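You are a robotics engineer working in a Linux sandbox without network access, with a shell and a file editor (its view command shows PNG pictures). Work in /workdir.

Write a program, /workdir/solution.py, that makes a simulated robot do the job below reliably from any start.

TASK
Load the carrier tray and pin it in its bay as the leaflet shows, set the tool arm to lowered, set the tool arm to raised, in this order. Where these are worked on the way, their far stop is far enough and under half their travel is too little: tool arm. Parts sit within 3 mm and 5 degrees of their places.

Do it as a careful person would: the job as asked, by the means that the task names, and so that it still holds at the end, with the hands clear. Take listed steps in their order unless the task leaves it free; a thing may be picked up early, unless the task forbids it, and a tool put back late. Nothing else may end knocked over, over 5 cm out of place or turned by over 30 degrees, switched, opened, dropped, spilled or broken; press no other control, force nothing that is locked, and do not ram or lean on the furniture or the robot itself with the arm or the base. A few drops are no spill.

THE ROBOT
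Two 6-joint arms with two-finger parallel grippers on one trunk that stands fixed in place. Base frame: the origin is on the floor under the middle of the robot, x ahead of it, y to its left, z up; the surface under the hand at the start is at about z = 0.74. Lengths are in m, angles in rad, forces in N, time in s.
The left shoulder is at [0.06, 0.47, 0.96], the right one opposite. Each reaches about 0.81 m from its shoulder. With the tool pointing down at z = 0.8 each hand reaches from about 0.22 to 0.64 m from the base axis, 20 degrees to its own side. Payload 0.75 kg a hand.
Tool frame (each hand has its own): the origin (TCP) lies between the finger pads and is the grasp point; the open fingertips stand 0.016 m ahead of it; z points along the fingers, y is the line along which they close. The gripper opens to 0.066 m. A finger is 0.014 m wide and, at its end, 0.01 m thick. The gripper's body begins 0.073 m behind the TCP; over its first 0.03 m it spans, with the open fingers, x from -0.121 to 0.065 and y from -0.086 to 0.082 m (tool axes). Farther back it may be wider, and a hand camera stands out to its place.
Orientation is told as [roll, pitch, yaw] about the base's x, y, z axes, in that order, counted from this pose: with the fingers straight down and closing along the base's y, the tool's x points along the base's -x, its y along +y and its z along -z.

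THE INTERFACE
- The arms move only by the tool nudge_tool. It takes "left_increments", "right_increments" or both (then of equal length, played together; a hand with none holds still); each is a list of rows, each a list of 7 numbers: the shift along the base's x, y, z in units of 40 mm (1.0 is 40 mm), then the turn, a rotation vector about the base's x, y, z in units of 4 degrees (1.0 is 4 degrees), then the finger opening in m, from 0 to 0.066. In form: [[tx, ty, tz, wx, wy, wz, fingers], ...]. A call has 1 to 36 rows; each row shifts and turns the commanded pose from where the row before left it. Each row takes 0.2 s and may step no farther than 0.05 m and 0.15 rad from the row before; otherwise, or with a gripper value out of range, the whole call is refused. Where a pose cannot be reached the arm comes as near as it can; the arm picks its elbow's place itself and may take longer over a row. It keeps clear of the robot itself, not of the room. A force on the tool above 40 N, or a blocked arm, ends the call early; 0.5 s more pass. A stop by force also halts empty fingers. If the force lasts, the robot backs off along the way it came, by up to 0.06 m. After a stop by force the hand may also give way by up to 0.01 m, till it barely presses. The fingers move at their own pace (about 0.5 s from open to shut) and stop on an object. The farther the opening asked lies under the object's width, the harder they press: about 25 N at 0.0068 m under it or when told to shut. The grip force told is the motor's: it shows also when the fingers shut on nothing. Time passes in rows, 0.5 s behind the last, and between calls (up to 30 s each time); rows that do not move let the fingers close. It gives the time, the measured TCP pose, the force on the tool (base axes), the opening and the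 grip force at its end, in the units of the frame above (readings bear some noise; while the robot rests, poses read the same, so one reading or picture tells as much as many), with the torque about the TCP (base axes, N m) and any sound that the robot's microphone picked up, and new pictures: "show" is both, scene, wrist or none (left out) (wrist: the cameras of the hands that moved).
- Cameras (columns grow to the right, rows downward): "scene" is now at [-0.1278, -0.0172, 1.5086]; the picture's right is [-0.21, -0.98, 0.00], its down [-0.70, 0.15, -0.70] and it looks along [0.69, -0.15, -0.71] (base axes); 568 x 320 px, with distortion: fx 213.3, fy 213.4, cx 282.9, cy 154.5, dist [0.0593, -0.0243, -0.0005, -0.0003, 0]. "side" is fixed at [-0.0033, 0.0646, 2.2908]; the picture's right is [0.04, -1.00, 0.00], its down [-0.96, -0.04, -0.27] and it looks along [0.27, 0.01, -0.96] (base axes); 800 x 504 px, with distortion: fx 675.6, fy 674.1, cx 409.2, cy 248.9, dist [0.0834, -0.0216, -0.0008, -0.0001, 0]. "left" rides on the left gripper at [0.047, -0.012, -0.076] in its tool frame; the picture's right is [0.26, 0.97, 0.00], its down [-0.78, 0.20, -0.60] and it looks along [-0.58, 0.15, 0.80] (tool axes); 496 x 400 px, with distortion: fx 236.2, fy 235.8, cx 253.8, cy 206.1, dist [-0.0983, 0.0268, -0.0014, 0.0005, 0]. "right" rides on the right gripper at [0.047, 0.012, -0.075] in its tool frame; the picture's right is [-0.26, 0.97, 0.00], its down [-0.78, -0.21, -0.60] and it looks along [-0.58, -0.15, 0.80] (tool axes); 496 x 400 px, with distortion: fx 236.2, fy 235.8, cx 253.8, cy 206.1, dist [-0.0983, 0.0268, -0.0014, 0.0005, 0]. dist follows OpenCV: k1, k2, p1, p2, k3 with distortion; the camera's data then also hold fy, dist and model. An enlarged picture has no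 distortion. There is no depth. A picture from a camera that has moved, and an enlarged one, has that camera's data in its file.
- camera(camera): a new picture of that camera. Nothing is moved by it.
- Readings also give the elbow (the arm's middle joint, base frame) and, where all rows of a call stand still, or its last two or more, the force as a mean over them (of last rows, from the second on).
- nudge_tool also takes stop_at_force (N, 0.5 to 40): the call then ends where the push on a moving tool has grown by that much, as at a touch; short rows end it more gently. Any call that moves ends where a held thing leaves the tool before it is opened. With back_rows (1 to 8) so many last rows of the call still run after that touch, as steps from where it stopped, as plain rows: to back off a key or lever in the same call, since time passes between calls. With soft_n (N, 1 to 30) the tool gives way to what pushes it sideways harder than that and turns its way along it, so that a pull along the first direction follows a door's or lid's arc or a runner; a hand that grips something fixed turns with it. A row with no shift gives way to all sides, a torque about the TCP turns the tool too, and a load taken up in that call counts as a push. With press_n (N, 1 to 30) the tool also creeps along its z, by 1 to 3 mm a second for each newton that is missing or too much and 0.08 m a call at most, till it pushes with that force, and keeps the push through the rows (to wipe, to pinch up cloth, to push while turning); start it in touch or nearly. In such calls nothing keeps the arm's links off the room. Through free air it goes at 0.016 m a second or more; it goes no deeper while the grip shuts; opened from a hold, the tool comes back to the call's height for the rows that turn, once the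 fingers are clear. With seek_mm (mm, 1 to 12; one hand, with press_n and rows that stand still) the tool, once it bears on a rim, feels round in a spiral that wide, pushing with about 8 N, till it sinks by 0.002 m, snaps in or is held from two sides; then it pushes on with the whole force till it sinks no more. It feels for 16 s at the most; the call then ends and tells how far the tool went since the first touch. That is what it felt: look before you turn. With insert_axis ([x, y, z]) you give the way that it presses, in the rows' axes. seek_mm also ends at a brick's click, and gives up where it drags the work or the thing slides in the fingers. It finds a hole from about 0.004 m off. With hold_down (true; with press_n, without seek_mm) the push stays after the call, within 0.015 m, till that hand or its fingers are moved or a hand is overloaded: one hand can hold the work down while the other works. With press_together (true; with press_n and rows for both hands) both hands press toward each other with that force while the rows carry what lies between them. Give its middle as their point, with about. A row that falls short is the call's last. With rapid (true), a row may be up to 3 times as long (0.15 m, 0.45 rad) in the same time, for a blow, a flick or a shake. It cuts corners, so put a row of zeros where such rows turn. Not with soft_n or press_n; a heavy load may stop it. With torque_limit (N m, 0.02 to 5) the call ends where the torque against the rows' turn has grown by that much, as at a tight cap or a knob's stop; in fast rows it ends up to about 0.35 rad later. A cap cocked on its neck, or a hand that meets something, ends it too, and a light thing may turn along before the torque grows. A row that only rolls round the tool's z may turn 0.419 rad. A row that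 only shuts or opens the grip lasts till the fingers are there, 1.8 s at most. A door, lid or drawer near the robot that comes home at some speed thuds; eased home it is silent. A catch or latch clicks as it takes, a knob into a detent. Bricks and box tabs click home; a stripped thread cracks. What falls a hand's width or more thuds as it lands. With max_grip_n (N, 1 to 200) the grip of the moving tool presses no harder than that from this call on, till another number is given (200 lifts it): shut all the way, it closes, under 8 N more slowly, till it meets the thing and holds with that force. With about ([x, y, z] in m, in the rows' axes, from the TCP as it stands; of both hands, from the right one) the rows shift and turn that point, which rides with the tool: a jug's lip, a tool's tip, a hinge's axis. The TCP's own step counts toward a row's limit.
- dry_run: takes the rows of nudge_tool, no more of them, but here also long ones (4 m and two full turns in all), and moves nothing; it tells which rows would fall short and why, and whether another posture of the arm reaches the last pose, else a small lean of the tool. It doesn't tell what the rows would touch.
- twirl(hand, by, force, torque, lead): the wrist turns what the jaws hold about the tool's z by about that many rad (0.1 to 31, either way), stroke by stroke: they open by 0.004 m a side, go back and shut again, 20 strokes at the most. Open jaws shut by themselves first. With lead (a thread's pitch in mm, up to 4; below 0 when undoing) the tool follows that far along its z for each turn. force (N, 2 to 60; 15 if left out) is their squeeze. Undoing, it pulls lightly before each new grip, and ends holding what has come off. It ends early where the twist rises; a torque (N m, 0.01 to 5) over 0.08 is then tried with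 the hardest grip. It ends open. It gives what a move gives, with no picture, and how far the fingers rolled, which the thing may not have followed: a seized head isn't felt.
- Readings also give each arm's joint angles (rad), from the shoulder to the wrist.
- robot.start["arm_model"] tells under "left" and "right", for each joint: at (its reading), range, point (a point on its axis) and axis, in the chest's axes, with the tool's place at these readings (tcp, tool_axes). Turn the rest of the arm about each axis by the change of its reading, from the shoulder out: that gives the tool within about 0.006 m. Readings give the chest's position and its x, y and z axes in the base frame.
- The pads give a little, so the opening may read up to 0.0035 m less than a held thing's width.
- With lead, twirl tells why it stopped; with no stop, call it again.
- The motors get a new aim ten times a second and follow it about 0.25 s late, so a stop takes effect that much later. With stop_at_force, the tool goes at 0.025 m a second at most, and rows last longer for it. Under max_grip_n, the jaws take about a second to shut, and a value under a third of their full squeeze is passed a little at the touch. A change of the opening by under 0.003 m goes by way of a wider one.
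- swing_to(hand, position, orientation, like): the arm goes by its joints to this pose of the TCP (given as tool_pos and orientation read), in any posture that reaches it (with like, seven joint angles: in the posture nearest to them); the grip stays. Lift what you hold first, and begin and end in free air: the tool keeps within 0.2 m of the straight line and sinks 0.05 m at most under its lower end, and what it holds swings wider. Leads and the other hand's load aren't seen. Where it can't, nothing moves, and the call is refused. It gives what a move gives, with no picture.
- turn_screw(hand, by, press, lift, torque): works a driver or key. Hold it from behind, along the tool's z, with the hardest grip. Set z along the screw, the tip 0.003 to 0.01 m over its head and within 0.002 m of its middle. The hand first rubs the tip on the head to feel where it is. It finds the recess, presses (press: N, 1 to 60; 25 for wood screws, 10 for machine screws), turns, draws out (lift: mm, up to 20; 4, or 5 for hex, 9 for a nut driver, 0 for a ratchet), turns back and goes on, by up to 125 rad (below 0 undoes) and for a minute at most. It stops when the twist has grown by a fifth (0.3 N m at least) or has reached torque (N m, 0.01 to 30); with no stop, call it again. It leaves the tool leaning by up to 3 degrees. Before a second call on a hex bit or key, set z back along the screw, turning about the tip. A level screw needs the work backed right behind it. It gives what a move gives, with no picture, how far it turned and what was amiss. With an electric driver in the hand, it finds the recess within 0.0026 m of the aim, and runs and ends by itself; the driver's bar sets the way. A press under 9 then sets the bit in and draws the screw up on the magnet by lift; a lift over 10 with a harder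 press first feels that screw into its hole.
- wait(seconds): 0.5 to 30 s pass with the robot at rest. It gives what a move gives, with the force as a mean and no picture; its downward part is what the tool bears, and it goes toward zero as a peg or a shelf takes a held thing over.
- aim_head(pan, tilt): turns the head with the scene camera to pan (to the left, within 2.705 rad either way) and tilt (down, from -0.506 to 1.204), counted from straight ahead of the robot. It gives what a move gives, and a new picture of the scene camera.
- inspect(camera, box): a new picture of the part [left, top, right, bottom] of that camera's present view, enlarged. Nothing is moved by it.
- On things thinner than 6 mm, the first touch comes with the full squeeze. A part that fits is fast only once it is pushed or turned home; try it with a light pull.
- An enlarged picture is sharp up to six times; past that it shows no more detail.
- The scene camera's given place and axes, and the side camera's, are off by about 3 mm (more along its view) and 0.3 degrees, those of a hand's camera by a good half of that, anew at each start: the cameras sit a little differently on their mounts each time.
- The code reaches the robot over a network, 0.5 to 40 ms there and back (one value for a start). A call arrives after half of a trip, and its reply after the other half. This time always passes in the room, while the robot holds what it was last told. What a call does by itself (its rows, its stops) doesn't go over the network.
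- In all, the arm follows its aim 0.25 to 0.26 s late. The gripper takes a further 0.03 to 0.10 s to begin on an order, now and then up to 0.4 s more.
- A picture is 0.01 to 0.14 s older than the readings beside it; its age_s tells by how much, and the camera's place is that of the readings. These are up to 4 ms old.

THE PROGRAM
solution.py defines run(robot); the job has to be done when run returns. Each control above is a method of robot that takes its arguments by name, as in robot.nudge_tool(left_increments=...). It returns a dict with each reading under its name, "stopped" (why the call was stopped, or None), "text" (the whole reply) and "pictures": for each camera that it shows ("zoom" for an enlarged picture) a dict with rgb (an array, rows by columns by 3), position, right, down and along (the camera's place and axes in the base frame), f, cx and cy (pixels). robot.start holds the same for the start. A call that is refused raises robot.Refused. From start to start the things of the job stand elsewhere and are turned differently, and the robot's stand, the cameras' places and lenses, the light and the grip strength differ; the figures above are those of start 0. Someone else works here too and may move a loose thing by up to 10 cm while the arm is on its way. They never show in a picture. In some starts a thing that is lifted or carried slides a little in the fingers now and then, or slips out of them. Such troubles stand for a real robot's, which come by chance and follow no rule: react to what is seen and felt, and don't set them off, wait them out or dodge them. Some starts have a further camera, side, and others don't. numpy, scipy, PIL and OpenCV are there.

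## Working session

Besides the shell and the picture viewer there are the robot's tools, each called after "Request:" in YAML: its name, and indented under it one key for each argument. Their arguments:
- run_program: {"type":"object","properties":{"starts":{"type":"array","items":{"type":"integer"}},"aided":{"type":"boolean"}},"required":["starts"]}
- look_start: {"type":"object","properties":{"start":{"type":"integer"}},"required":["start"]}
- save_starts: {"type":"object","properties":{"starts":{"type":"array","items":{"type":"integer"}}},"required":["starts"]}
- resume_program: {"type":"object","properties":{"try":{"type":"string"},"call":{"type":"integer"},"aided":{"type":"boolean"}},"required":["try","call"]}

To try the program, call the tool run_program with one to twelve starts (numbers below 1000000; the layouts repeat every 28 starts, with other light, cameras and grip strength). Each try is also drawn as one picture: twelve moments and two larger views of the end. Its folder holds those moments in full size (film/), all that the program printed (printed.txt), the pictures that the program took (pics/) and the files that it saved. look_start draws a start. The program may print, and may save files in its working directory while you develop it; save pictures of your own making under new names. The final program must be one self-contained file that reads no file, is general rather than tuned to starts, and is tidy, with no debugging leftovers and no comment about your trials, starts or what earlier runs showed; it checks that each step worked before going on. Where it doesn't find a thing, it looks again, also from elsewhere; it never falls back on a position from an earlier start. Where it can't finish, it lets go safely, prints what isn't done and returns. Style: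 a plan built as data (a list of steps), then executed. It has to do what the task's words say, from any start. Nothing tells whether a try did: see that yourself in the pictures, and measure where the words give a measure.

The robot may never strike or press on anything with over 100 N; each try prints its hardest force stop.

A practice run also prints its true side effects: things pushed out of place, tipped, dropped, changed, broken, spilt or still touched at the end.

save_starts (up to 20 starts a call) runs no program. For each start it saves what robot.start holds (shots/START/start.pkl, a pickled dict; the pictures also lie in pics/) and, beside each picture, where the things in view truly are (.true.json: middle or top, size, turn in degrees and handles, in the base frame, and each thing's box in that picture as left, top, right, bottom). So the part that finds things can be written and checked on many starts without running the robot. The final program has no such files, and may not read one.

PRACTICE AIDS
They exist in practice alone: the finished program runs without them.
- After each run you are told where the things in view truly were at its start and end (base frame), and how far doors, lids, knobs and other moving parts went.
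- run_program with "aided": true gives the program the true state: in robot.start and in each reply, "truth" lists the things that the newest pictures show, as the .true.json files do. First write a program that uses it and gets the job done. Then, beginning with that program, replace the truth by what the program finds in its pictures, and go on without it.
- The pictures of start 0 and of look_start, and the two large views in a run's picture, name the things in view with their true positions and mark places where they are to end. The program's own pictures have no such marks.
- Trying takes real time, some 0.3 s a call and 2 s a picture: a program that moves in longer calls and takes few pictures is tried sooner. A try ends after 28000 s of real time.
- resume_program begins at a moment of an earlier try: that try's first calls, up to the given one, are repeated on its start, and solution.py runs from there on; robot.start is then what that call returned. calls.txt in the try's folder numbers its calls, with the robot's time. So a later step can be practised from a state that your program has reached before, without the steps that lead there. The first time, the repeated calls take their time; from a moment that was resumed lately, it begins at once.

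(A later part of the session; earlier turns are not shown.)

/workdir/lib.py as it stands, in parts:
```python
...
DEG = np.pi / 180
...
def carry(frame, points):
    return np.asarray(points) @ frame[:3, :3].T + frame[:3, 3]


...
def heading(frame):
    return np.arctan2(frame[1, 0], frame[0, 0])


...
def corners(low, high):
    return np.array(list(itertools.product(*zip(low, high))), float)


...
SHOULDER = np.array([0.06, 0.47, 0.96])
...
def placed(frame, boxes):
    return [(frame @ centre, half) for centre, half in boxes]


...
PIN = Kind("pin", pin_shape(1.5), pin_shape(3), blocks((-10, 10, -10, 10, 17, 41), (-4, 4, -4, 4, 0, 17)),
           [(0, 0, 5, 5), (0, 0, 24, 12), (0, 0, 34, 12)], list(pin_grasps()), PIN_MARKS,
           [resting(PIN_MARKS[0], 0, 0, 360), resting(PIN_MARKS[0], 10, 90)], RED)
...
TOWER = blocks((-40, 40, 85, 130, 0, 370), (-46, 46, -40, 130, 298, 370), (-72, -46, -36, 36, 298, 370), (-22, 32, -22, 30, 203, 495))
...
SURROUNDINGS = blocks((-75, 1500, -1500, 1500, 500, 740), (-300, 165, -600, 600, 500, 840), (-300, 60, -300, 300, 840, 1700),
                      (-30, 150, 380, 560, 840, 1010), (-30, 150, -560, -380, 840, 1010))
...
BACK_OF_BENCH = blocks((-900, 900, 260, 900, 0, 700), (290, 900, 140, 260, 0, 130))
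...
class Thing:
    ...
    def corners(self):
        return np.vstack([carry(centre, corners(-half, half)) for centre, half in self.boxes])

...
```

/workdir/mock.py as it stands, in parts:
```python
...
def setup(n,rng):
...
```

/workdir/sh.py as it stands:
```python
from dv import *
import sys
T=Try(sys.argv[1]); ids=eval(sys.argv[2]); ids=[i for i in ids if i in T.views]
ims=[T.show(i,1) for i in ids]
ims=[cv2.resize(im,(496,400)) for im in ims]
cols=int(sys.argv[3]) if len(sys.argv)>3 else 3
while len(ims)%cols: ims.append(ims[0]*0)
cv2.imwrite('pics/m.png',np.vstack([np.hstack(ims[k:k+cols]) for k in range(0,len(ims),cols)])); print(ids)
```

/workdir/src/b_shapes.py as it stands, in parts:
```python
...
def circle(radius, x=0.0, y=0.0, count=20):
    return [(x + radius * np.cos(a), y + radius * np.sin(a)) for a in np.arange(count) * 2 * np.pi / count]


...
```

```bash
cd /workdir; p(){ awk -F'[][ ]' -v a=$2 -v b=$3 '$2>=a && $2<=b' runs/015_start$1/dev.txt | cut -c1-${4:-190}; }; p 9 442 452; echo; p 9 200 211; echo; p 4 79 110;  rm -f pics/m.png; python3 sh.py 015_start9 "[443,445,449,203,206,210]" 3
```

```text
[442 1548s]     tray 0.76 0.24 moved [0.2 -0.2 0.2|-0.5 0.1 0.3]
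[442 1551s]     measure black coil 0.68 0.81 moved [0.2 -0.1 -0.1|-0.5 -0.4 -0.2]
[442 1551s] STEP bring the tray to the bay 8
[442 1553s]   hop tray left final 0.0 from [515.5 410.2 739.7|0.2 0.6 -174.3] to [421.7 48.0 750.0|0.0 0.0 -89.9] lean 0 w 0.028 gc 0.0
[444 1557s]     tray 0.78 0.41 moved [0.5 0.3 -0.4|-0.1 -0.2 0.0]
[445 1558s]     go miss [-0.1  0.2 -0.8] [0.1 0.1 0.3] F [1.9 1.2 2.8]
[446 1559s]     tray 0.79 0.31 moved [0.2 0.2 0.0|0.0 -0.0 -0.1]
[447 1560s]     go miss [ 0.3  0.  -0.3] [ 0.1 -0.1 -0.1] F [1.8 0.5 3.8]
[448 1561s]   grip (0.0, 0.0) gap 29.4
[449 1563s]     go miss [ 0.5 -0.2 -1.6] [ 0.2  0.2 -0. ] F [-0.7 -0.7 -6.7]
[450 1574s] TROUBLE the tray can't be made out in the fingers
[451 1578s] STOPPED stopped in row 1 (left hand): the held thing left the tool; the commanded pose is now the measured one
[451 1578s] STEP survey the bench 28

[200 511s]     tray 0.73 0.2 moved [0.4 -0.4 -0.2|0.0 0.1 -0.2]
[200 514s]     measure black coil 0.71 0.83 moved [-0.5 0.4 0.6|-0.5 0.4 0.2]
[200 514s] STEP load coil 5 8
[200 520s]   hop red coil right relay 4.8 from [581.1 -168.8 738.7|1.8 0.5 161.3] to [426.7 48.0 750.0|0.0 0.0 120.0] lean 30 w 0.0065 gc 1.17
[203 531s]   parts [('pin', np.float64(0.63), 'c', [602, 258, 746], 83), ('bla', 0.83, 'c', [519, -2, 776], 0), ('blu', 0.86, 'c', [449, 380, 780], 0), ('red', 0.77, 'c', [506, 430, 781], 0)
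[204 533s]     go miss [0.8 0.5 0.1] [-0.1 -0.2  0.2] F [-10.5  -4.5   1.9]
[205 537s]     measure red coil 0.64 0.39 moved [-0.2 0.4 2.7|0.5 -0.1 0.1]
[206 539s]     go miss [-0.4  0.4  1. ] [ 0.1  0.1 -0.2] F [-10.1  -5.4   2.7]
[207 540s]   grip (0.0, 0.0) gap 5.1
[208 541s]     go miss [-2.2  0.4 -2.9] [-0.1  0.6  0.3] F [-0.7  0.2 -5.7]
[211 555s] TROUBLE the red coil can't be made out in the fingers

[79 252s]     tray 0.79 0.24 moved [0.0 -0.1 -0.1|-0.0 -0.1 0.1]
[79 256s]     measure blue coil 0.6 0.84 moved [-0.9 1.0 1.7|0.1 -0.6 0.4]
[79 256s] STEP load coil 2 8
[79 257s]   hop blue coil left final 0.7 from [463.1 66.7 747.5|-0.0 -0.8 -104.3] to [405.7 400.4 750.6|0.5 -0.3 -18.0] lean 15 w 0.0065 gc 0.67
[81 264s]   parts [('red', 0.88, '', [526, -190, 767], 0), ('bla', 0.88, '', [438, -14, 779], 0), ('red', 0.85, '', [609, -207, 767], 1), ('bla', 0.83, '', [320, -108, 770], 0), ('pin', 0.77
[82 266s]     go miss [-0.6  0.5 -0.7] [0.3 0.3 0.2] F [-6.   7.6  2.4]
[83 272s]     measure blue coil 0.58 1.0 moved [-0.5 -0.3 0.3|0.2 0.7 0.1]
[84 274s]     go miss [-0.9 -0.2 -0.3] [ 0.   0.3 -0.1] F [-6.9  8.6  2.6]
[85 275s]   grip (0.0, 0.0) gap 5.4
[86 276s]     go miss [ 0.  -0.4 -0.8] [0.1 0.3 0.3] F [ 0.1 -1.5 -4.7]
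[88 286s]     hold 0.67 0.69 moved [0.8 0.8 0.2|-6.3 -0.4 -0.4]
[88 286s]       vs grasp [1.0 -0.1 0.6|-6.4 -0.7 -0.2]
[88 286s]     tray 0.86 0.54 moved [-0.8 1.8 0.6|-0.5 -0.2 -0.1]
[88 286s]       load in tray [-56.1 -22.9 58.9|-5.6 -0.8 -0.5]
[89 289s]     go miss [ 1.6 -0.8  1.2] [-0.2 -0.3 -0.3] F [ 0.7 -1.1  3.3]
[90 295s]     hold 0.77 0.57 moved [-2.1 1.7 0.4|7.0 0.8 -0.1]
[90 295s]       vs grasp [-1.1 1.7 0.8|0.7 0.1 -0.3]
[90 295s]     tray 0.93 0.14 moved [0.3 -0.4 -1.0|-0.2 0.4 0.2]
[90 295s]       load in tray [-61.4 -20.2 32.9|7.0 -0.1 -0.5]
[91 299s]     approach miss [-0.4  0.2 -0.4] joints [-0.3  1.7 -0.9  1.2  2.9  2.7]
[92 306s]     hold 0.7 0.43 moved [1.1 2.7 5.0|9.3 -1.8 0.1]
[92 306s]       vs grasp [0.0 4.3 5.8|9.9 -1.7 -0.2]
[92 306s]     tray 0.86 0.12 moved [-0.1 -0.2 0.4|0.1 -0.0 -0.1]
[92 306s]       load in tray [-60.3 -19.3 32.2|9.2 -1.6 0.4]
[93 312s]     approach miss [-0.4  0.4  1.7] joints [ 0.2 -4.5  0.  -1.7  5.8 -2.3]
[94 313s]     approach miss [ 1.2 -0.1  1.7] joints [-1.8 -2.7 -3.4  3.3  2.2 -2.3]
[95 315s]     approach miss [ 1.4 -0.2  1.6] joints [-0.9 -3.9 -0.8  0.9 -2.7 -4.3]
[96 316s]     approach miss [ 0.9 -0.6  1.7] joints [ 0.9 -4.9  0.6 -0.2 -2.6  0.7]
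[97 317s]     go miss [2.4 0.3 8.8] [-0.  -0.8 -0.1] F [-5.3  2.1 30.1]
[98 318s]     go miss [-0.   0.5  0.3] [0.1 0.1 0.1] F [ 0.5  0.5 -5.9]
[99 319s]     go miss [-0.9  0.9 -2.2] [0.3 0.4 0.1] F [-2.1  1.6  8.5]
[100 328s]     hold 0.54 0.43 moved [1.7 2.7 1.5|3.8 1.7 -0.8]
[100 328s]       vs grasp [1.7 6.7 7.8|13.7 0.0 -0.8]
[100 328s]     tray 0.73 0.09 moved [2.1 -0.2 -0.3|0.0 -0.1 -0.1]
[100 328s]       load in tray [-62.8 -18.6 30.8|4.0 2.2 -0.6]
[101 332s]     approach miss [ 0.2 -0.5  2.4] joints [-0.3 -6.8  0.4  4.1  2.2 -6.2]
[102 333s]     approach miss [ 0.  -0.4  2.2] joints [ 1.4 -6.1  0.1 -1.   3.4  5.8]
[103 335s]     approach miss [ 0.6 -0.7  2.2] joints [ 1.9 -4.3 -2.8 -0.8  5.   5.8]
[104 336s]     approach miss [ 1.8 -0.   1.6] joints [-1.9 -3.2 -1.9  2.6 -3.1 -9.2]
[105 342s]     hold 0.57 0.1 moved [-0.4 -12.2 1.0|-12.7 0.5 -0.1]
[105 342s]       vs grasp [1.1 -5.4 5.9|1.1 0.6 -0.8]
[105 342s]     tray 0.64 0.17 moved [0.2 0.1 -0.4|-0.0 0.0 0.1]
[105 342s]       load in tray [-59.6 -33.7 30.9|-12.7 0.1 -0.6]
[106 348s]     approach miss [1.1 0.2 2.1] joints [-0.3 -5.9  0.8 -3.7 -1.8 -0.2]
[107 349s]     approach miss [ 1.7 -0.3  2.1] joints [ 0.5 -3.3 -3.7 -2.5  1.9 -0.2]
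[108 351s]     approach miss [ 1.  -0.4  2.3] joints [ 1.4 -5.2 -1.5 -2.5  2.1  0.8]
[109 352s]     approach miss [ 0.5 -0.8  2.2] joints [ 1.3 -5.9 -0.3  1.4  1.4 -0.2]
[110 353s] STOPPED stopped in row 7 (left hand): the force on the tool passed its limit at 40 N (the readings are from after the stop); the commanded pose is now the measured one
[110 353s] TROUBLE the left arm was stopped: stopped in row 7 (left hand): the force on the tool passed its limit at 40 N (the readings are from after the stop); the commanded pose is now th
[443, 445, 449, 210]
```

View /workdir/pics/m.png

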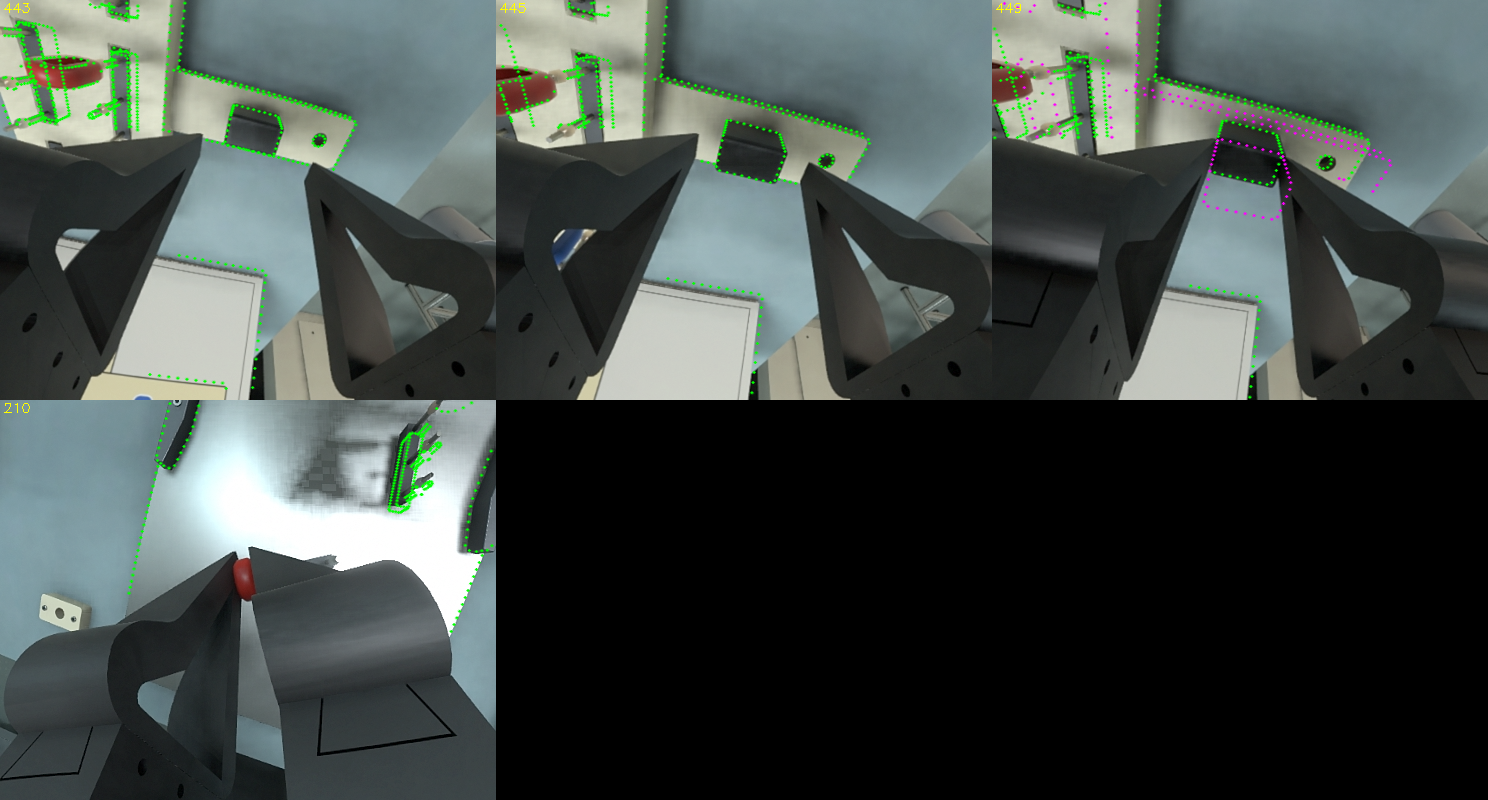

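```bash
cd /workdir; rm -f pics/m.png; python3 sh.py 015_start4 "[82,87,89,91,99,104]" 3
```

```text
[82, 87, 89, 91, 99, 104]
```

View /workdir/pics/m.png

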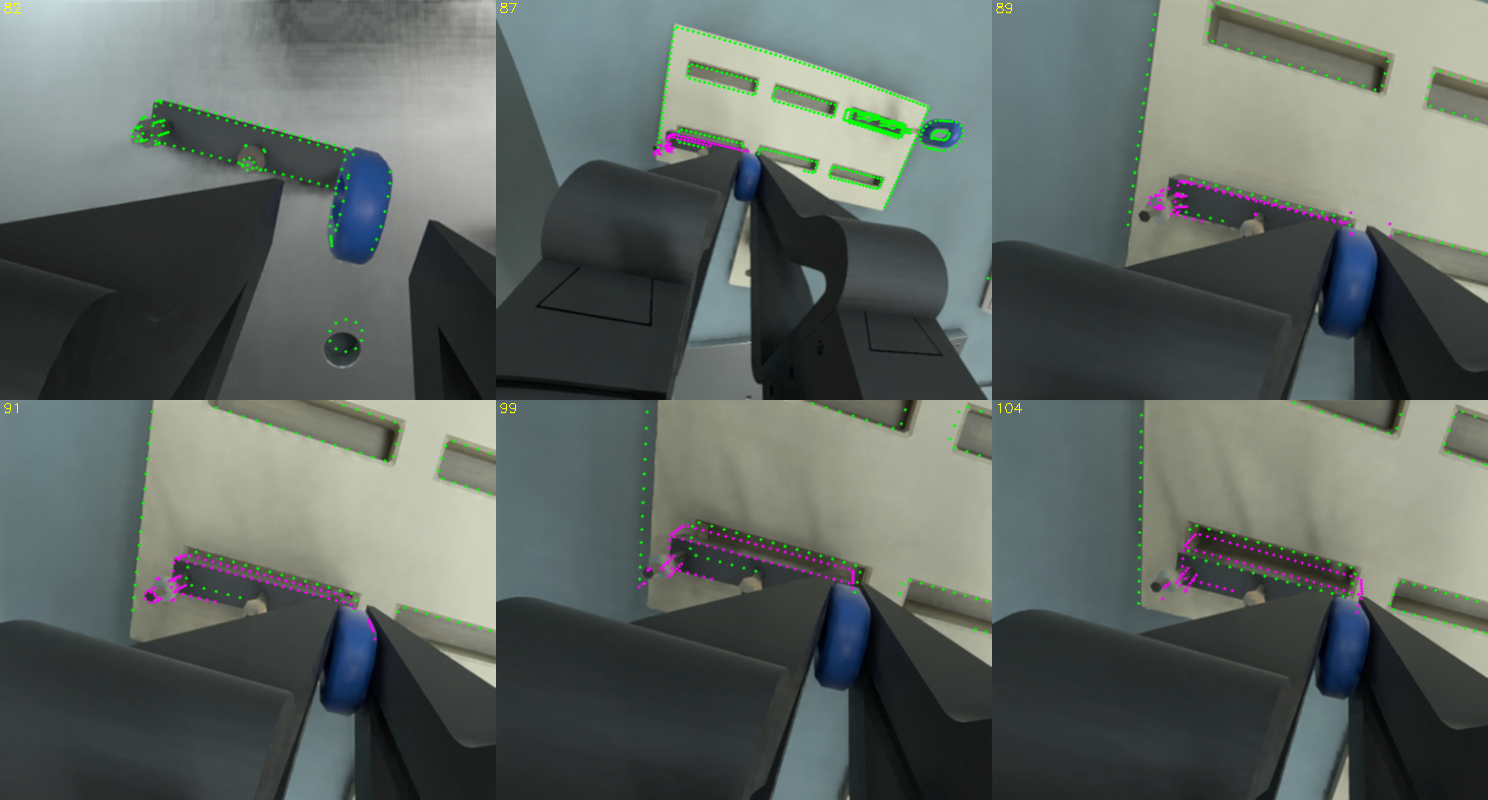

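```bash
cd /workdir; cat > p.sh <<'E'
#!/bin/bash
# p.sh RUN from to [width]
awk -F'[][ ]' -v a=$2 -v b=$3 '$2>=a && $2<=b' runs/$1/dev.txt | sed 's/np.float64//g' | cut -c1-${4:-190}
E
chmod +x p.sh; ./p.sh 015_start1 319 436 330 | grep -v "approach"; rm -f pics/m.png; python3 sh.py 015_start1 "range(320,368)" 4
```

```text
[319 800s]     tray 0.74 0.25 moved [0.2 -0.2 -0.7|-0.1 -0.3 0.1]
[319 800s]     measure red coil 0.78 0.84 moved [0.1 0.3 1.1|-0.8 0.2 -0.3]
[319 800s] STEP clear the tray's way 8
[319 804s]   hop pin right relay 4.0 from [268.6 21.7 738.4|-0.9 -0.2 -1.4] to [255.7 -303.6 740.0|0.0 0.0 60.0] lean 30 w 0.02 gc 0.2
[323 816s]   parts [('red', 0.86, 'c', [535, 113, 781], 1), ('bla', 0.82, 'c', [407, 125, 782], 0), ('blu', 0.76, 'c', [419, 82, 782], 1), ('blu', 0.59, 'c', [526, 156, 780], 1), ('bla', 0.82, 'c', [477, 97, 784], 1), ('red', 0.83, 'c', [465, 140, 782], 0), ('pin', 0.82, 'c', [263, 30, 764], 1)]
[324 817s]     go miss [-1.4 -2.1 -0.3] [-0.5  0.1  0.2] F [-6.  -9.   2.9]
[325 823s]     measure pin 0.59 0.98 moved [-0.1 -1.3 6.9|12.2 5.9 0.5]
[326 826s]     go miss [ 0.7  0.1 -0.2] [-0.1  0.   0.1] F [-5.3 -8.8  4.2]
[327 827s]   grip (0.0, 0.0) gap 18.6
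[328 828s]     go miss [2.9 1.8 2.2] [ 0.3 -0.5 -0.5] F [ 5.9  7.9 -6.8]
[330 839s]     hold 0.67 0.63 moved [5.8 -5.2 0.9|-18.4 -10.1 -0.1]
[330 839s]       vs grasp [4.4 -6.9 0.9|-18.5 -10.0 0.3]
[331 844s]     go miss [0.1 0.4 0.9] [0.1 0.3 0.1] F [-7.1 -2.3  4.4]
[332 845s]     go miss [0.6 0.6 3.2] [ 0.   0.1 -0.2] F [-5.5 -3.6  8.8]
[333 846s]   grip (0.036, 0.036) gap 35.5
[334 847s]     go miss [1.9 1.6 1.7] [ 0.5 -0.6 -0. ] F [-3.9 -0.1 -3.2]
[335 851s] TROUBLE the pin isn't where it was
[335 851s] STEP survey the bench 37
[339 865s]   tray [473.4 121.3 740.0|-0.0 -0.0 -166.3] in bay [-225.2 -32.8 0.0|0.0 0.0 -76.2]
[347 915s]   parts [('red', 0.86, 'c', [529, 113, 782], 1), ('red', 0.83, 'c', [460, 140, 783], 1), ('bla', 0.82, 'c', [401, 126, 783], 0), ('bla', 0.82, 'c', [471, 97, 784], 1), ('blu', 0.76, 'c', [413, 83, 782], 0), ('blu', 0.59, 'c', [520, 155, 782], 1), ('pin', (0.78), '', [256, -316, 747], 97)]
[347 915s] STEP find all parts 11
[349 922s]   parts [('red', 0.86, 'c', [529, 113, 782], 1), ('red', 0.83, 'c', [460, 140, 783], 1), ('bla', 0.82, 'c', [401, 126, 783], 0), ('bla', 0.82, 'c', [471, 97, 784], 1), ('blu', 0.76, 'c', [413, 83, 782], 0), ('blu', 0.59, 'c', [520, 155, 782], 1), ('pin', (0.69), 'c', [253, -314, 744], 85)]
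[349 922s] STEP bring the tray to the bay 8
[349 923s]   hop tray left final 0.7 from [473.4 121.3 740.0|-0.0 -0.0 -166.3] to [370.9 -103.7 750.0|-0.0 -0.0 -90.1] lean 10 w 0.028 gc 0.5
[352 929s]     tray 0.84 0.58 moved [-4.3 1.6 0.7|-0.2 0.3 0.2]
[353 930s]     go miss [ 0.7 -0.1  0.8] [-0.1  0.   0.1] F [ 3.4 -0.9  2.8]
[354 932s]     tray 0.83 0.45 moved [-0.4 0.1 0.3|0.2 -0.0 0.1]
[355 933s]     go miss [-0.6  0.2 -0.3] [ 0.1 -0.3  0.1] F [ 3.4 -1.5  2.4]
[356 934s]   grip (0.0, 0.0) gap 29.4
[357 935s]     go miss [-1.8  1.1 -4.2] [ 0.7  0.7 -0.1] F [-1.8  0.9 -9.3]
[358 940s]     hold 0.66 0.3 moved [-1.0 -1.0 0.8|-0.1 -0.0 -0.0]
[358 940s]       vs grasp [-1.7 -0.8 1.8|-0.1 -0.3 -0.1]
[361 961s]     hold 0.67 0.3 moved [0.8 0.3 -0.1|0.0 -0.3 -0.2]
[361 961s]       vs grasp [-0.9 -0.6 1.7|-0.0 -0.6 -0.3]
[362 964s]     go miss [-0.2 -0.1 -1.8] [0.2 0.3 0.2] F [ 0.8 -1.7  1.7]
[363 965s]     go miss [ 0.4 -0.7  2.2] [-0.4 -0.2 -0.1] F [  4.6 -11.    6.9]
[364 966s]   grip (0.046, 0.046) gap 45.3
[365 967s]     go miss [-1.2  0.  -4.6] [ 0.5  0.1 -0.1] F [  3.4 -13.9  -3.9]
[366 968s]     tray 0.68 0.54 moved [-0.5 0.3 0.6|0.0 0.3 0.2]
[366 968s] STEP check the load 8
[370 979s]   tray [369.5 -104.4 750.0|0.0 0.0 -89.7] in bay [0.6 -136.4 10.0|0.0 0.0 0.3]
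[378 1025s]   parts [('red', 0.86, 'c', [391, -52, 792], 1), ('red', 0.83, 'c', [348, -113, 793], 1), ('bla', 0.82, 'c', [348, -173, 793], 0), ('bla', 0.82, 'c', [393, -112, 794], 1), ('blu', 0.76, 'c', [393, -172, 792], 0), ('pin', (0.69), 'c', [253, -314, 744], 85), ('blu', 0.59, 'c', [347, -51, 792], 1)]
[378 1025s] STEP slide the tray home 8
[381 1030s]     tray 0.64 0.19 moved [-0.3 -0.9 3.5|-0.5 -0.1 0.1]
[382 1031s]     go miss [-3.4 -1.2 -1.5] [-0.   0.3  0. ] F [-6.  -7.7  1.9]
[383 1032s]     tray 0.64 0.27 moved [0.2 -0.3 0.0|0.1 0.3 -0.1]
[384 1033s]     go miss [-0.8 -2.4 -1.3] [-0.4  0.1  0. ] F [-5.6 -7.7  2.8]
[386 1034s]   grip (0.0, 0.0) gap 17.5
[387 1039s]     hold 0.74 0.25 moved [-0.1 0.5 -1.5|-0.9 -1.4 -0.1]
[387 1039s]       vs grasp [0.4 0.1 -0.5|-0.9 -1.5 -0.2]
[387 1040s]     measure bay 0.71 0.11 moved [-1.0 -0.8 0.8|-0.1 0.3 0.2]
[388 1043s]     go miss [-0.2 -0.2  4. ] [ 0.   0.1 -0.4] F [ 5.8  6.6 -0.1]
[389 1046s]     hold 0.74 0.25 moved [0.5 -0.1 -0.2|-0.1 -0.8 -0.1]
[389 1046s]       vs grasp [0.9 0.0 -0.7|-1.0 -2.3 -0.3]
[389 1048s]     measure bay 0.69 0.11 moved [-0.4 -1.0 0.7|-0.0 0.4 0.1]
[390 1051s]     go miss [-3.1  2.7  4. ] [ 0.4  0.1 -0.7] F [-10.1  -8.3   8.8]
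[391 1056s]     hold 0.75 0.2 moved [0.7 -0.1 -1.3|-0.1 -0.2 -0.3]
[391 1056s]       vs grasp [1.7 -0.1 -2.0|-1.1 -2.5 -0.6]
[391 1056s]     measure bay 0.82 0.08 moved [-0.5 0.0 0.8|-0.1 0.1 -0.0]
[392 1059s]     go miss [-0.9  0.6  2.5] [ 0.2 -0.1 -0.9] F [-10.5  -9.2   6.3]
[393 1064s]     hold 0.7 0.21 moved [-0.5 0.1 0.8|0.1 -0.6 0.2]
[393 1064s]       vs grasp [1.2 -0.0 -1.2|-1.0 -3.1 -0.3]
[393 1067s]     measure bay 0.62 0.1 moved [-0.4 0.1 0.7|0.1 0.0 0.0]
[394 1070s]     go miss [-7.8  1.1  2.8] [-0.3  0.4  0.2] F [-20.2 -14.2  12.7]
[395 1071s]   grip (0.036, 0.036) gap 35.5
[396 1072s]     go miss [ 0.7 -0.9  2.4] [ 0.2 -0.1 -0.2] F [ 8.4  9.9 -3.4]
[396 1072s] STEP survey the bench 36
[400 1080s]   tray [502.4 -102.7 740.0|0.0 0.0 -90.0] in bay [-1.2 -3.6 0.0|0.0 0.0 0.1]
[408 1120s]   parts [('red', 0.86, 'c', [524, -50, 782], 1), ('red', 0.83, 'c', [481, -111, 783], 1), ('bla', 0.82, 'c', [481, -172, 783], 0), ('bla', 0.82, 'c', [525, -111, 784], 1), ('blu', 0.76, 'c', [526, -170, 782], 0), ('pin', (0.69), 'c', [253, -314, 744], 85), ('blu', 0.59, 'c', [480, -49, 782], 1)]
[408 1120s] STEP slide the tray home 7
[411 1125s]     tray 0.58 0.17 moved [-0.6 0.6 9.4|-1.3 -0.3 0.4]
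[412 1126s]     go miss [-4.6 -0.6 -3.4] [-0.1  0.2 -0.1] F [-7.7 -9.4  2.3]
[413 1127s]     tray 0.62 0.25 moved [1.0 0.1 4.2|1.2 0.4 -0.4]
[414 1128s]     go miss [-0.4 -0.1 -1.7] [0.1 0.1 0. ] F [-9.5 -8.4  0.8]
[416 1130s]   grip (0.0, 0.0) gap 17.5
[417 1136s]     hold 0.7 0.25 moved [0.2 0.7 -1.3|-0.6 -1.2 -0.1]
[417 1136s]       vs grasp [0.6 1.1 -1.0|-0.3 -1.1 -0.2]
[417 1141s]     measure bay 0.71 0.14 moved [-1.8 -2.6 1.1|0.1 -0.1 0.3]
[418 1145s]     go miss [ 1.2 -2.   3.1] [ 0. -0. -0.] F [10.6 10.4 -3.3]
[419 1149s]     hold 0.72 0.25 moved [-0.1 -0.1 -0.8|-0.3 -0.2 0.1]
[419 1149s]       vs grasp [0.4 1.0 -1.8|-0.6 -1.3 -0.1]
[419 1153s]     measure bay 0.74 0.13 moved [-1.2 -2.6 1.5|0.2 0.0 0.2]
[420 1159s]     hold 0.68 0.25 moved [0.1 -0.0 0.3|0.1 -0.4 -0.0]
[420 1159s]       vs grasp [0.5 1.0 -1.5|-0.5 -1.8 -0.1]
[420 1160s]     measure bay 0.72 0.13 moved [-0.5 -1.3 1.3|0.3 0.0 0.3]
[421 1167s]     hold 0.67 0.25 moved [0.3 -0.1 0.3|-0.1 -0.4 -0.0]
[421 1167s]       vs grasp [0.8 1.0 -1.2|-0.6 -2.1 -0.2]
[421 1169s]     measure bay 0.72 0.13 moved [-1.0 -1.0 0.7|0.2 -0.2 0.4]
[422 1172s]     go miss [-5.8  0.7  2.6] [-0.4  0.8  0.1] F [-19.1 -15.7  11.5]
[423 1173s]   grip (0.036, 0.036) gap 35.5
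[424 1174s]     go miss [ 1.4 -0.1  3.5] [ 0.3 -0.4 -0.3] F [ 8.6  9.1 -3.1]
[424 1174s] STEP survey the bench 35
[428 1183s]   tray [503.4 -102.6 740.0|0.0 0.0 -89.9] in bay [-1.3 -2.6 0.0|0.0 0.0 0.2]
[436 1229s]   parts [('red', 0.86, 'c', [525, -50, 782], 1), ('red', 0.83, 'c', [482, -111, 783], 1), ('bla', 0.82, 'c', [482, -172, 783], 0), ('bla', 0.82, 'c', [526, -111, 784], 1), ('blu', 0.76, 'c', [527, -170, 782], 0), ('pin', (0.69), 'c', [253, -314, 744], 85), ('blu', 0.79, '', [482, -49, 791], 2)]
[436 1229s] STEP load coil 6 6
[436 1232s]   hop blue coil right relay 17.8 from [484.3 -41.1 761.3|1.6 -2.2 -93.8] to [376.0 -63.7 750.0|-0.0 -0.0 -120.0] lean 55 w 0.0065 gc 1.67
[322, 324, 329, 334, 337, 338, 339, 340, 341, 342, 343, 344, 345, 346, 348, 351, 353, 357, 360, 365]
```

View /workdir/pics/m.png

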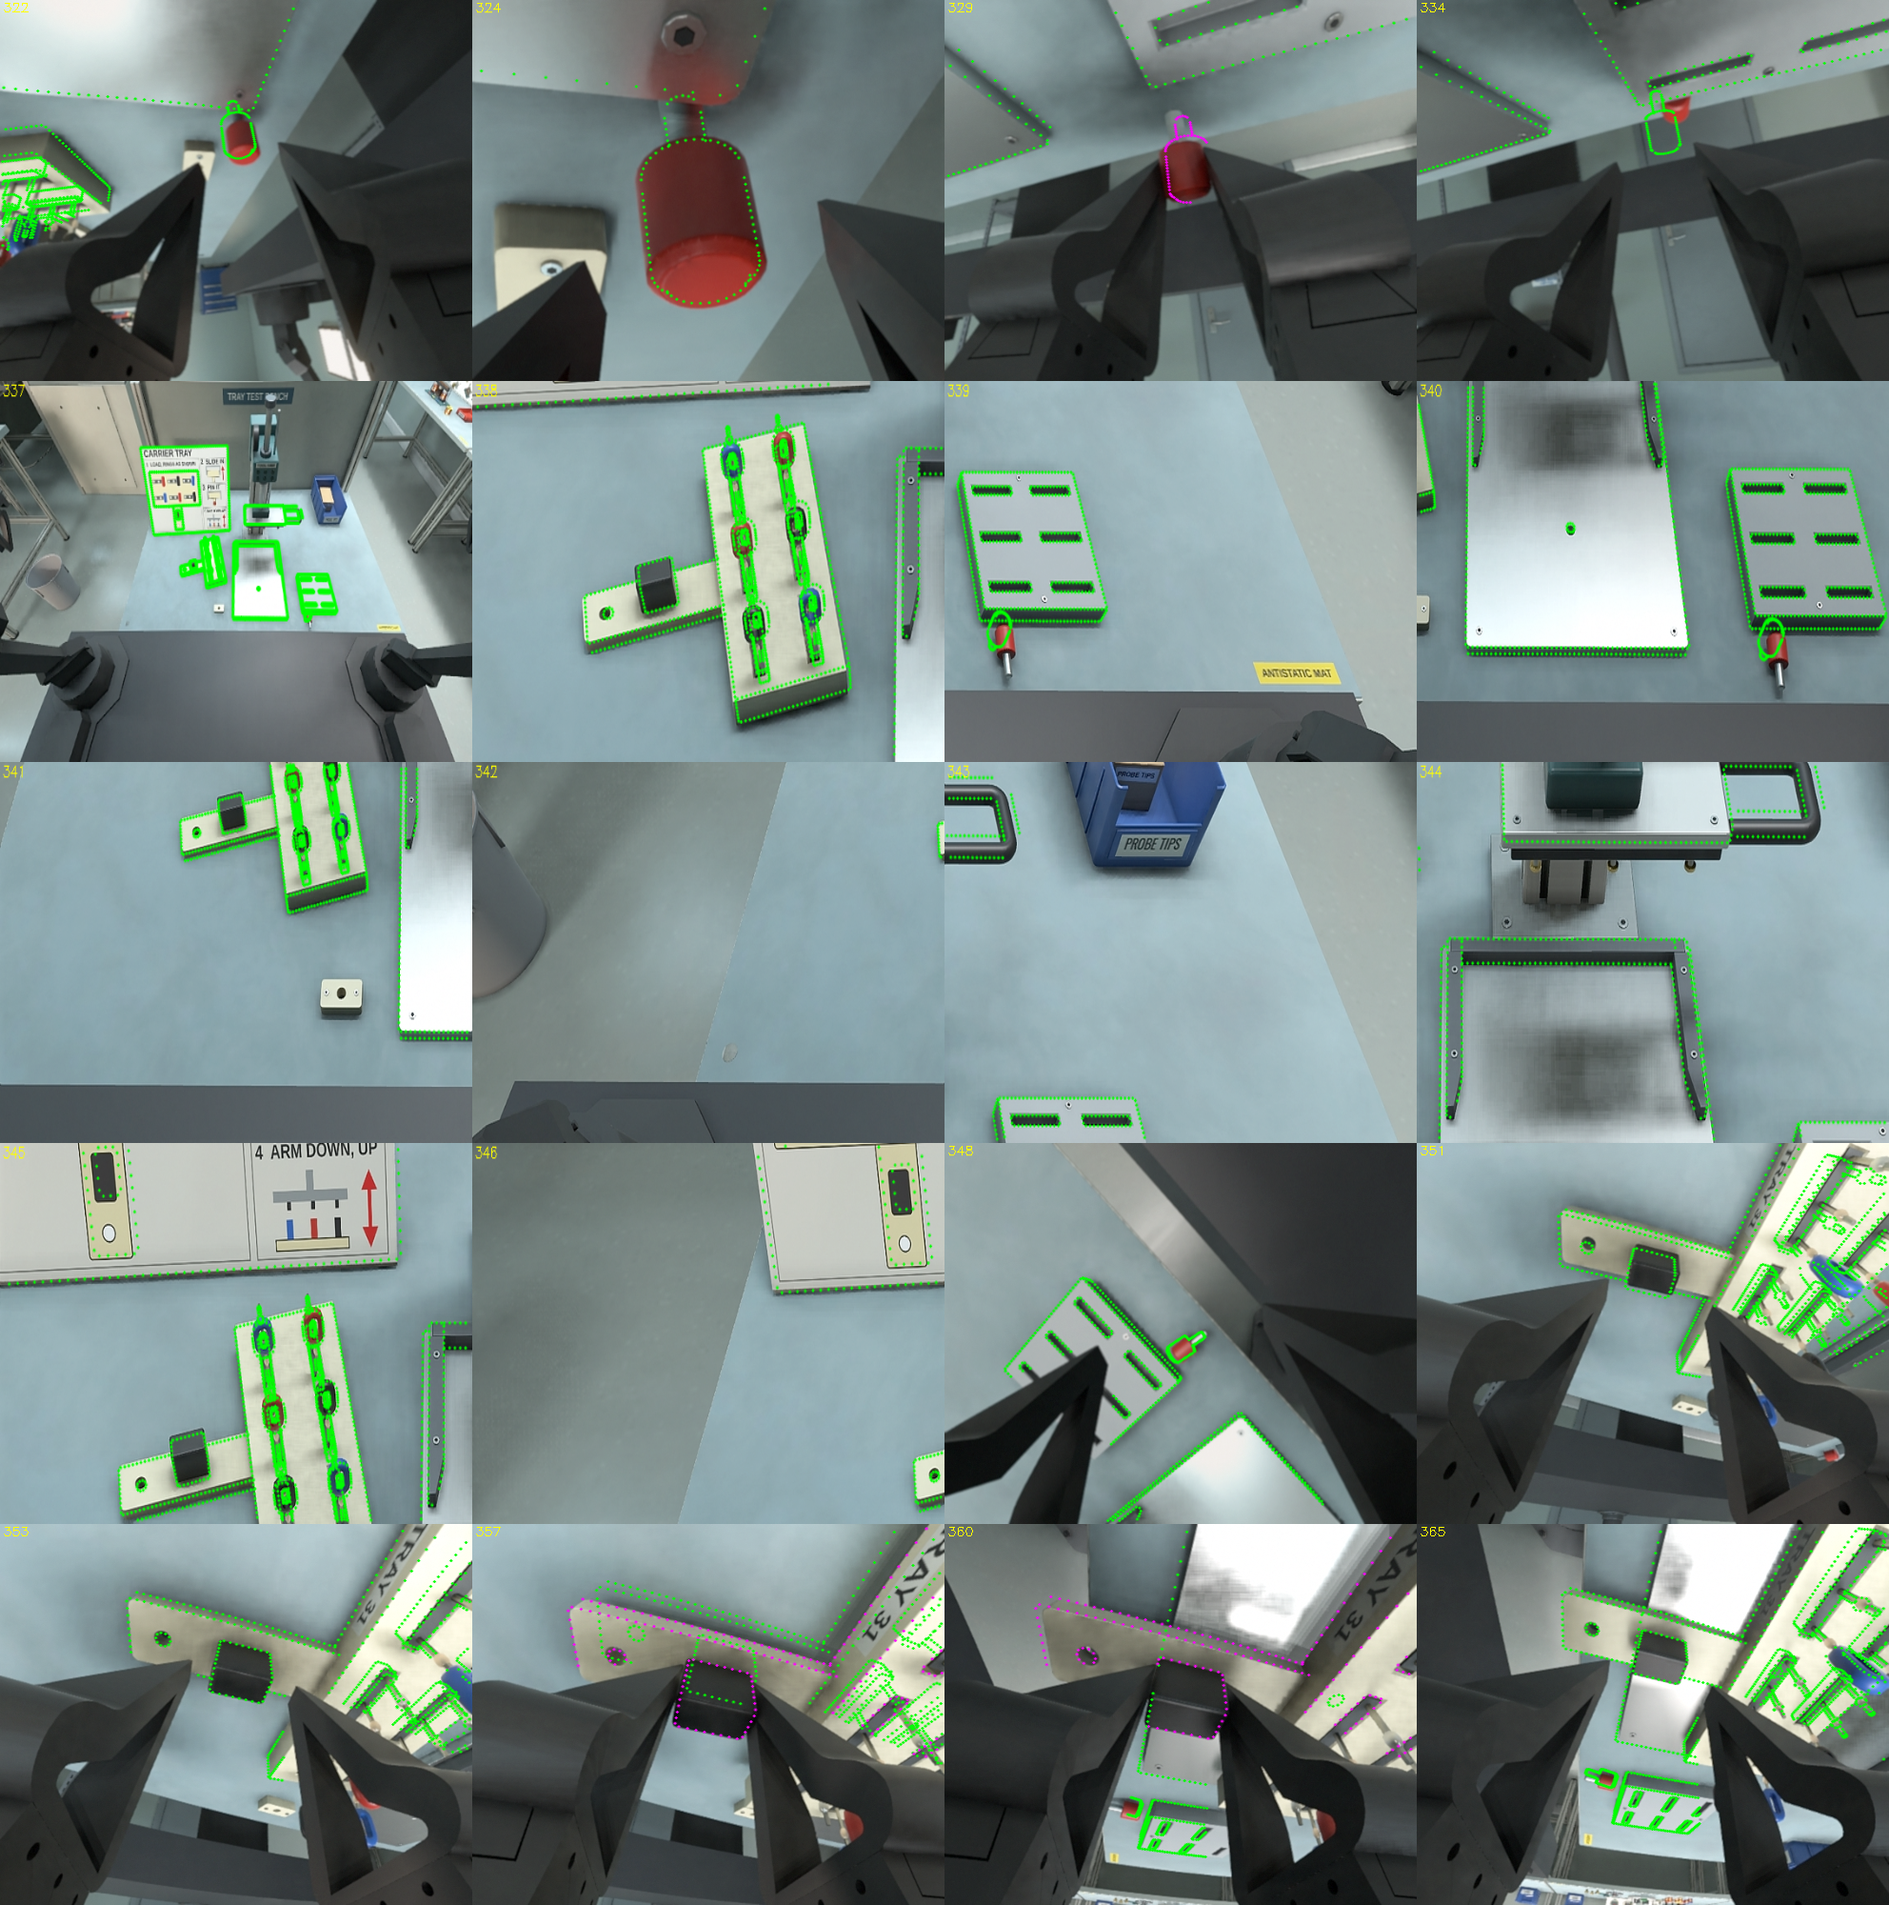

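```bash
cd /workdir; cat mock.py t21.py
```

```text
from dv import *
import lib,ld,sys,time,traceback
LAY=pickle.load(open('layouts.pkl','rb'))
class Robot:
    class Refused(Exception): pass
    def __init__(s,n): s.start=ld.start(n); s.calls=0; s.rows=0; s.gap={'left':WIDE,'right':WIDE}; s.q={}; s.T={}
    def reply(s):
        s.calls+=1; r=dict(stopped=None)
        for h in s.q: r.update({f'{h}_joint angles':np.insert(s.q[h],2,0),f'{h}_tool_pos':s.T[h][:3,3],f'{h}_finger_gap':s.gap[h],f'{h}_wrist_force':[0,0,0]})
        return r
    def swing_to(s,hand,position,orientation,like):
        s.q[hand]=np.delete(like,2); s.T[hand]=links(1 if hand=='left' else -1,s.q[hand])[1]; return s.reply()
    def nudge_tool(s,**k):
        (name,rows),=k.items(); h=name.split('_')[0]; assert 1<=len(rows)<=36
        for r in rows:
            r=np.array(r); assert np.linalg.norm(r[:3])*.04<=.05 and np.linalg.norm(r[3:6])*4*DEG<=.15 and 0<=r[6]<=.066,r
            s.T[h]=pose(s.T[h][:3,3]+r[:3]*.04,turn(r[3:6]*4*DEG)@s.T[h][:3,:3]); s.rows+=1
        s.q[h]=postures(1 if h=='left' else -1,s.T[h]); s.gap[h]=rows[-1][6] or s.width; return s.reply()
def setup(n,rng):
    L=LAY[n]; rb=Robot(n); J=Job(rb); R=J.room; T=L['things']
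    B=tpose([t for t in T if t['name']=='tool arm'][0]); R.bay=Thing(BAY,B); R.rack=Thing(RACK,B@shift(.2605,-.16)); R.tool_arm=Thing(HEAD,B)
    R.tray=Thing(TRAY,levelled(tpose([t for t in T if t['name']=='carrier tray'][0]),BENCH)); R.leaflet=Thing(LEAFLET,L['leaflet']); R.surveys=1
    R.order=[(COILS[c],seat(k)) for k,c in enumerate((RED,DARK,BLUE,BLUE,RED,DARK))]; cols=list(rng.permutation([RED,DARK,BLUE]*2))
    for t in T:
        if t['name'] in('sample coil','index pin'):
            k=PIN if t['name']=='index pin' else COILS[cols.pop()]; F=tpose(t)
            if t['tilt']>30:
                Rm=spin(EZ,t['yaw']*DEG)@spin(EX,t['tilt']*DEG*rng.choice([-1,1] if k is not PIN else [1])); F=pose(t['centre'])@Rm@shift(z=-.0205 if k is PIN else -.0335)
                F[2,3]+=max(0,t['foot_top_z'][0]+(.01 if k is PIN else .0088)-carry(F,k.marks[0])[2])
            R.parts.append(Thing(k,F,.9,True))
    for a in R.arms: a.margin=0
    J.achieved|={'left','right'}
    return rb,J
Arm.lag=lambda s,j,sense: np.zeros(6)
Arm.look=lambda s,p=None: None
def _sv(s,pan=0):
    l=inverse(s.bay.frame)@s.tray.frame
    if abs(l[0,3])<.01 and l[1,3]>0: s.move_tray(s.bay.frame@HOME)
Room.survey=_sv
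Room.revise=lambda s,*a: None
Job.measure=lambda s,v,a,t,slack=None: t.frame
Job.measure_tray=lambda s,v,a: None
Job.measure_hold=lambda s,v,a,g: None
def depth(s):
    a=[a for a in s.arms if a.load is s.room.tool_arm]
    return float(np.clip(BENCH-(a[0].tool@a[0].hold)[2,3],0,.08)) if a else 0.
Job.tool_arm_depth=depth
_take=Job.take
def take(s,hop):
    s.arms[0].robot.width=hop.grasp.width; OUT.append(f"{hop.thing.kind.name[:3]}{hop.arm.name[0].upper()}{'' if hop.final else '>'}{hop.cost:.0f}/{180-lean(hop.grasp.frame)/DEG:.0f}"); return _take(s,hop)
Job.take=take
_th=Job.take_handle
def th(s): s.arms[0].robot.width=.0136; a=_th(s); OUT.append(f'handle{a.name[0]} {180-lean(a.tool)/DEG:.0f}'); return a
Job.take_handle=th
_follow=Arm.follow
def follow(s,path,learn=True):
    J=CUR[0]
    if not np.isnan(path).any() and len(path)>6:
        near=[t for t in J.room.things(()) if t.kind in(*COILS.values(),PIN,TRAY,HEAD) and clearance(t.boxes,np.array([[s.frames(q)[1][:3,3]] for q in (path[0],path[-1])]),0).min()<.012]
        near+=J.room.riders() if s.load is J.room.tray else []
        g=Router(s,J.room.boxes(*near),min(s.gap,s.opening or 1)).gaps(path).min(); MIN[0]=min(MIN[0],g)
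    return _follow(s,path,learn)
Arm.follow=follow
if __name__=='__main__':
  for n in eval(sys.argv[1]):
    OUT=[]; MIN=[1]; rb,J=setup(n,np.random.default_rng(n)); CUR=[J]; lib.Job=lambda r:J; t0=time.time()
    import io,contextlib; buf=io.StringIO()
    try:
        with contextlib.redirect_stdout(buf): lib.run(rb)
    except Exception: traceback.print_exc()
    print(n,f'{time.time()-t0:.0f}s calls {rb.calls} rows {rb.rows} gap {MIN[0]*1e3:.0f}',' '.join(OUT),*[l[:70] for l in dict.fromkeys(buf.getvalue().split('\n'))],flush=True)
from mock import *
names=['bench','stand','trunk','sh','sh','col','house','house2','ram','back','bin','plate','gl','gr','gb','foot','holder','rack','leaf','handle','head','feel','top','knob','body','tongue']
for n in range(28):
  rb,J=setup(n,np.random.default_rng(n)); R=J.room; P=R.parts; R.parts=[]; boxes=R.boxes()
  for p in P:
    e=efforts(R.arms,[p.frame],p.kind.grasps,LIFT,boxes)
    if e.min()>4:
        l=inverse(R.bay.frame)@p.frame; print(n,p.kind.name[-4:],'bayx',R.bay.frame[:2,3],'at',(l[:3,3]*1e3).round(),'ring',(carry(l,p.kind.marks[0])*1e3).round(),round(heading(l)/DEG),round(lean(l)/DEG),'best %.1f'%e.min(),end=' ')
        o=[]
        for a in R.arms:
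          for g in p.kind.grasps:
            T=p.frame@g.frame; q=a.solve(np.array([T,p.frame@g.back(),shift(z=LIFT)@T]))
            if np.isfinite(strain(q)).all():
                c,r=a.balls(q,g.opening); d=np.array([clearance([b],c,r) for b in boxes]); i,k=np.unravel_index(d.argmin(),d.shape); o.append((round(d.min()*1e3),names[i],k,a.name[0],round(180-lean(T)/DEG)))
        print(len(o),sorted(o)[::-1][:2])
```

```bash
cd /workdir; cat > top.py <<'E'
from mock import *
def top(R,n,s=0.42,extra=()):
    im=np.full((330,480,3),255,np.uint8)
    P=lambda p: np.int32(np.c_[240-p[:,1]*1e3*s*.85, 330-(p[:,0]-.05)*1e3*s*.85])
    def box(b,col,th=1):
        c,h=b; pts=carry(c,corners(-h,h)); cv2.polylines(im,[cv2.convexHull(P(pts))],True,col,th)
    for b in SURROUNDINGS[1:]+placed(R.bay.frame,TOWER+BACK_OF_BENCH): box(b,(180,180,180))
    for t,col in [(R.bay,(90,90,90)),(R.rack,(90,90,90)),(R.leaflet,(0,160,160)),(R.tool_arm,(160,0,160)),(R.tray,(0,140,0))]+[(p,(0,0,255) if p.kind is PIN else (255,0,0)) for p in R.parts]:
        for b in t.boxes: box(b,col)
    for sd in (1,-1): cv2.circle(im,tuple(P(SHOULDER[None]*(1,sd,1))[0].tolist()),4,(0,0,0),-1)
    cv2.putText(im,str(n),(5,20),0,.7,(0,0,0),2); return im
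if __name__=='__main__':
    ims=[top(setup(n,np.random.default_rng(n))[1].room,n) for n in eval(sys.argv[1])]
    while len(ims)%3: ims.append(ims[0]*0)
    cv2.imwrite('pics/m.png',np.vstack([np.hstack(ims[k:k+3]) for k in range(0,len(ims),3)]))
E
rm -f pics/m.png; timeout 200 python3 top.py "[5,7,13,14,17,8,10,6,24]"; timeout 100 python3 -c "
from mock import *
for n in range(28):
    R=setup(n,np.random.default_rng(n))[1].room; k=carry(R.tray.frame,(0,-.0966,0)); print(n,'bay',R.bay.frame[:2,3],'tray',R.tray.frame[:2,3],round(heading(R.tray.frame)/DEG),'knob',k[:2],'dL %.2f dR %.2f'%tuple(np.linalg.norm((k-SHOULDER*(1,s,1))[:2]) for s in (1,-1)))
"
```

```text
0 bay [0.51 0.  ] tray [0.42 0.29] 53 knob [0.49 0.23] dL 0.50 dR 0.82
1 bay [ 0.51 -0.1 ] tray [0.48 0.12] -166 knob [0.45 0.22] dL 0.47 dR 0.79
2 bay [ 0.56 -0.05] tray [0.45 0.22] 122 knob [0.53 0.27] dL 0.51 dR 0.88
3 bay [0.51 0.  ] tray [0.45 0.27] -176 knob [0.45 0.37] dL 0.40 dR 0.92
4 bay [0.56 0.05] tray [0.47 0.41] -18 knob [0.44 0.31] dL 0.42 dR 0.87
5 bay [0.51 0.  ] tray [0.51 0.33] -78 knob [0.42 0.31] dL 0.39 dR 0.85
6 bay [0.56 0.05] tray [0.46 0.39] -162 knob [0.43 0.48] dL 0.37 dR 1.02
7 bay [0.51 0.  ] tray [0.48 0.35] 31 knob [0.53 0.27] dL 0.51 dR 0.87
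8 bay [0.51 0.  ] tray [0.41 0.35] 5 knob [0.42 0.25] dL 0.42 dR 0.81
9 bay [0.56 0.05] tray [0.52 0.41] -174 knob [0.51 0.51] dL 0.45 dR 1.07
10 bay [0.56 0.05] tray [0.41 0.3 ] 168 knob [0.43 0.39] dL 0.37 dR 0.94
11 bay [0.51 0.  ] tray [0.48 0.33] -162 knob [0.45 0.42] dL 0.40 dR 0.97
12 bay [ 0.51 -0.1 ] tray [0.44 0.23] -100 knob [0.35 0.24] dL 0.37 dR 0.77
13 bay [0.56 0.05] tray [0.43 0.37] -174 knob [0.42 0.47] dL 0.36 dR 1.00
14 bay [0.56 0.05] tray [0.56 0.42] -82 knob [0.46 0.41] dL 0.41 dR 0.97
15 bay [0.56 0.05] tray [0.55 0.45] -76 knob [0.46 0.42] dL 0.40 dR 0.98
16 bay [0.56 0.05] tray [0.39 0.35] 137 knob [0.46 0.42] dL 0.40 dR 0.98
17 bay [ 0.51 -0.05] tray [0.5  0.23] -116 knob [0.42 0.28] dL 0.40 dR 0.83
18 bay [0.51 0.  ] tray [0.36 0.25] 159 knob [0.39 0.34] dL 0.36 dR 0.88
19 bay [0.51 0.  ] tray [0.41 0.32] 19 knob [0.44 0.23] dL 0.45 dR 0.79
20 bay [0.56 0.05] tray [0.42 0.29] 162 knob [0.45 0.38] dL 0.40 dR 0.93
21 bay [0.56 0.05] tray [0.42 0.41] 38 knob [0.48 0.33] dL 0.44 dR 0.91
22 bay [0.56 0.05] tray [0.57 0.35] -45 knob [0.5  0.28] dL 0.48 dR 0.87
23 bay [ 0.56 -0.05] tray [0.41 0.22] 112 knob [0.5  0.26] dL 0.49 dR 0.85
24 bay [0.51 0.  ] tray [0.46 0.32] -112 knob [0.37 0.35] dL 0.33 dR 0.88
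25 bay [0.56 0.05] tray [0.44 0.35] 112 knob [0.53 0.38] dL 0.47 dR 0.97
26 bay [0.51 0.  ] tray [0.36 0.24] 165 knob [0.38 0.33] dL 0.35 dR 0.87
27 bay [0.56 0.05] tray [0.4  0.31] 107 knob [0.49 0.34] dL 0.45 dR 0.91
```

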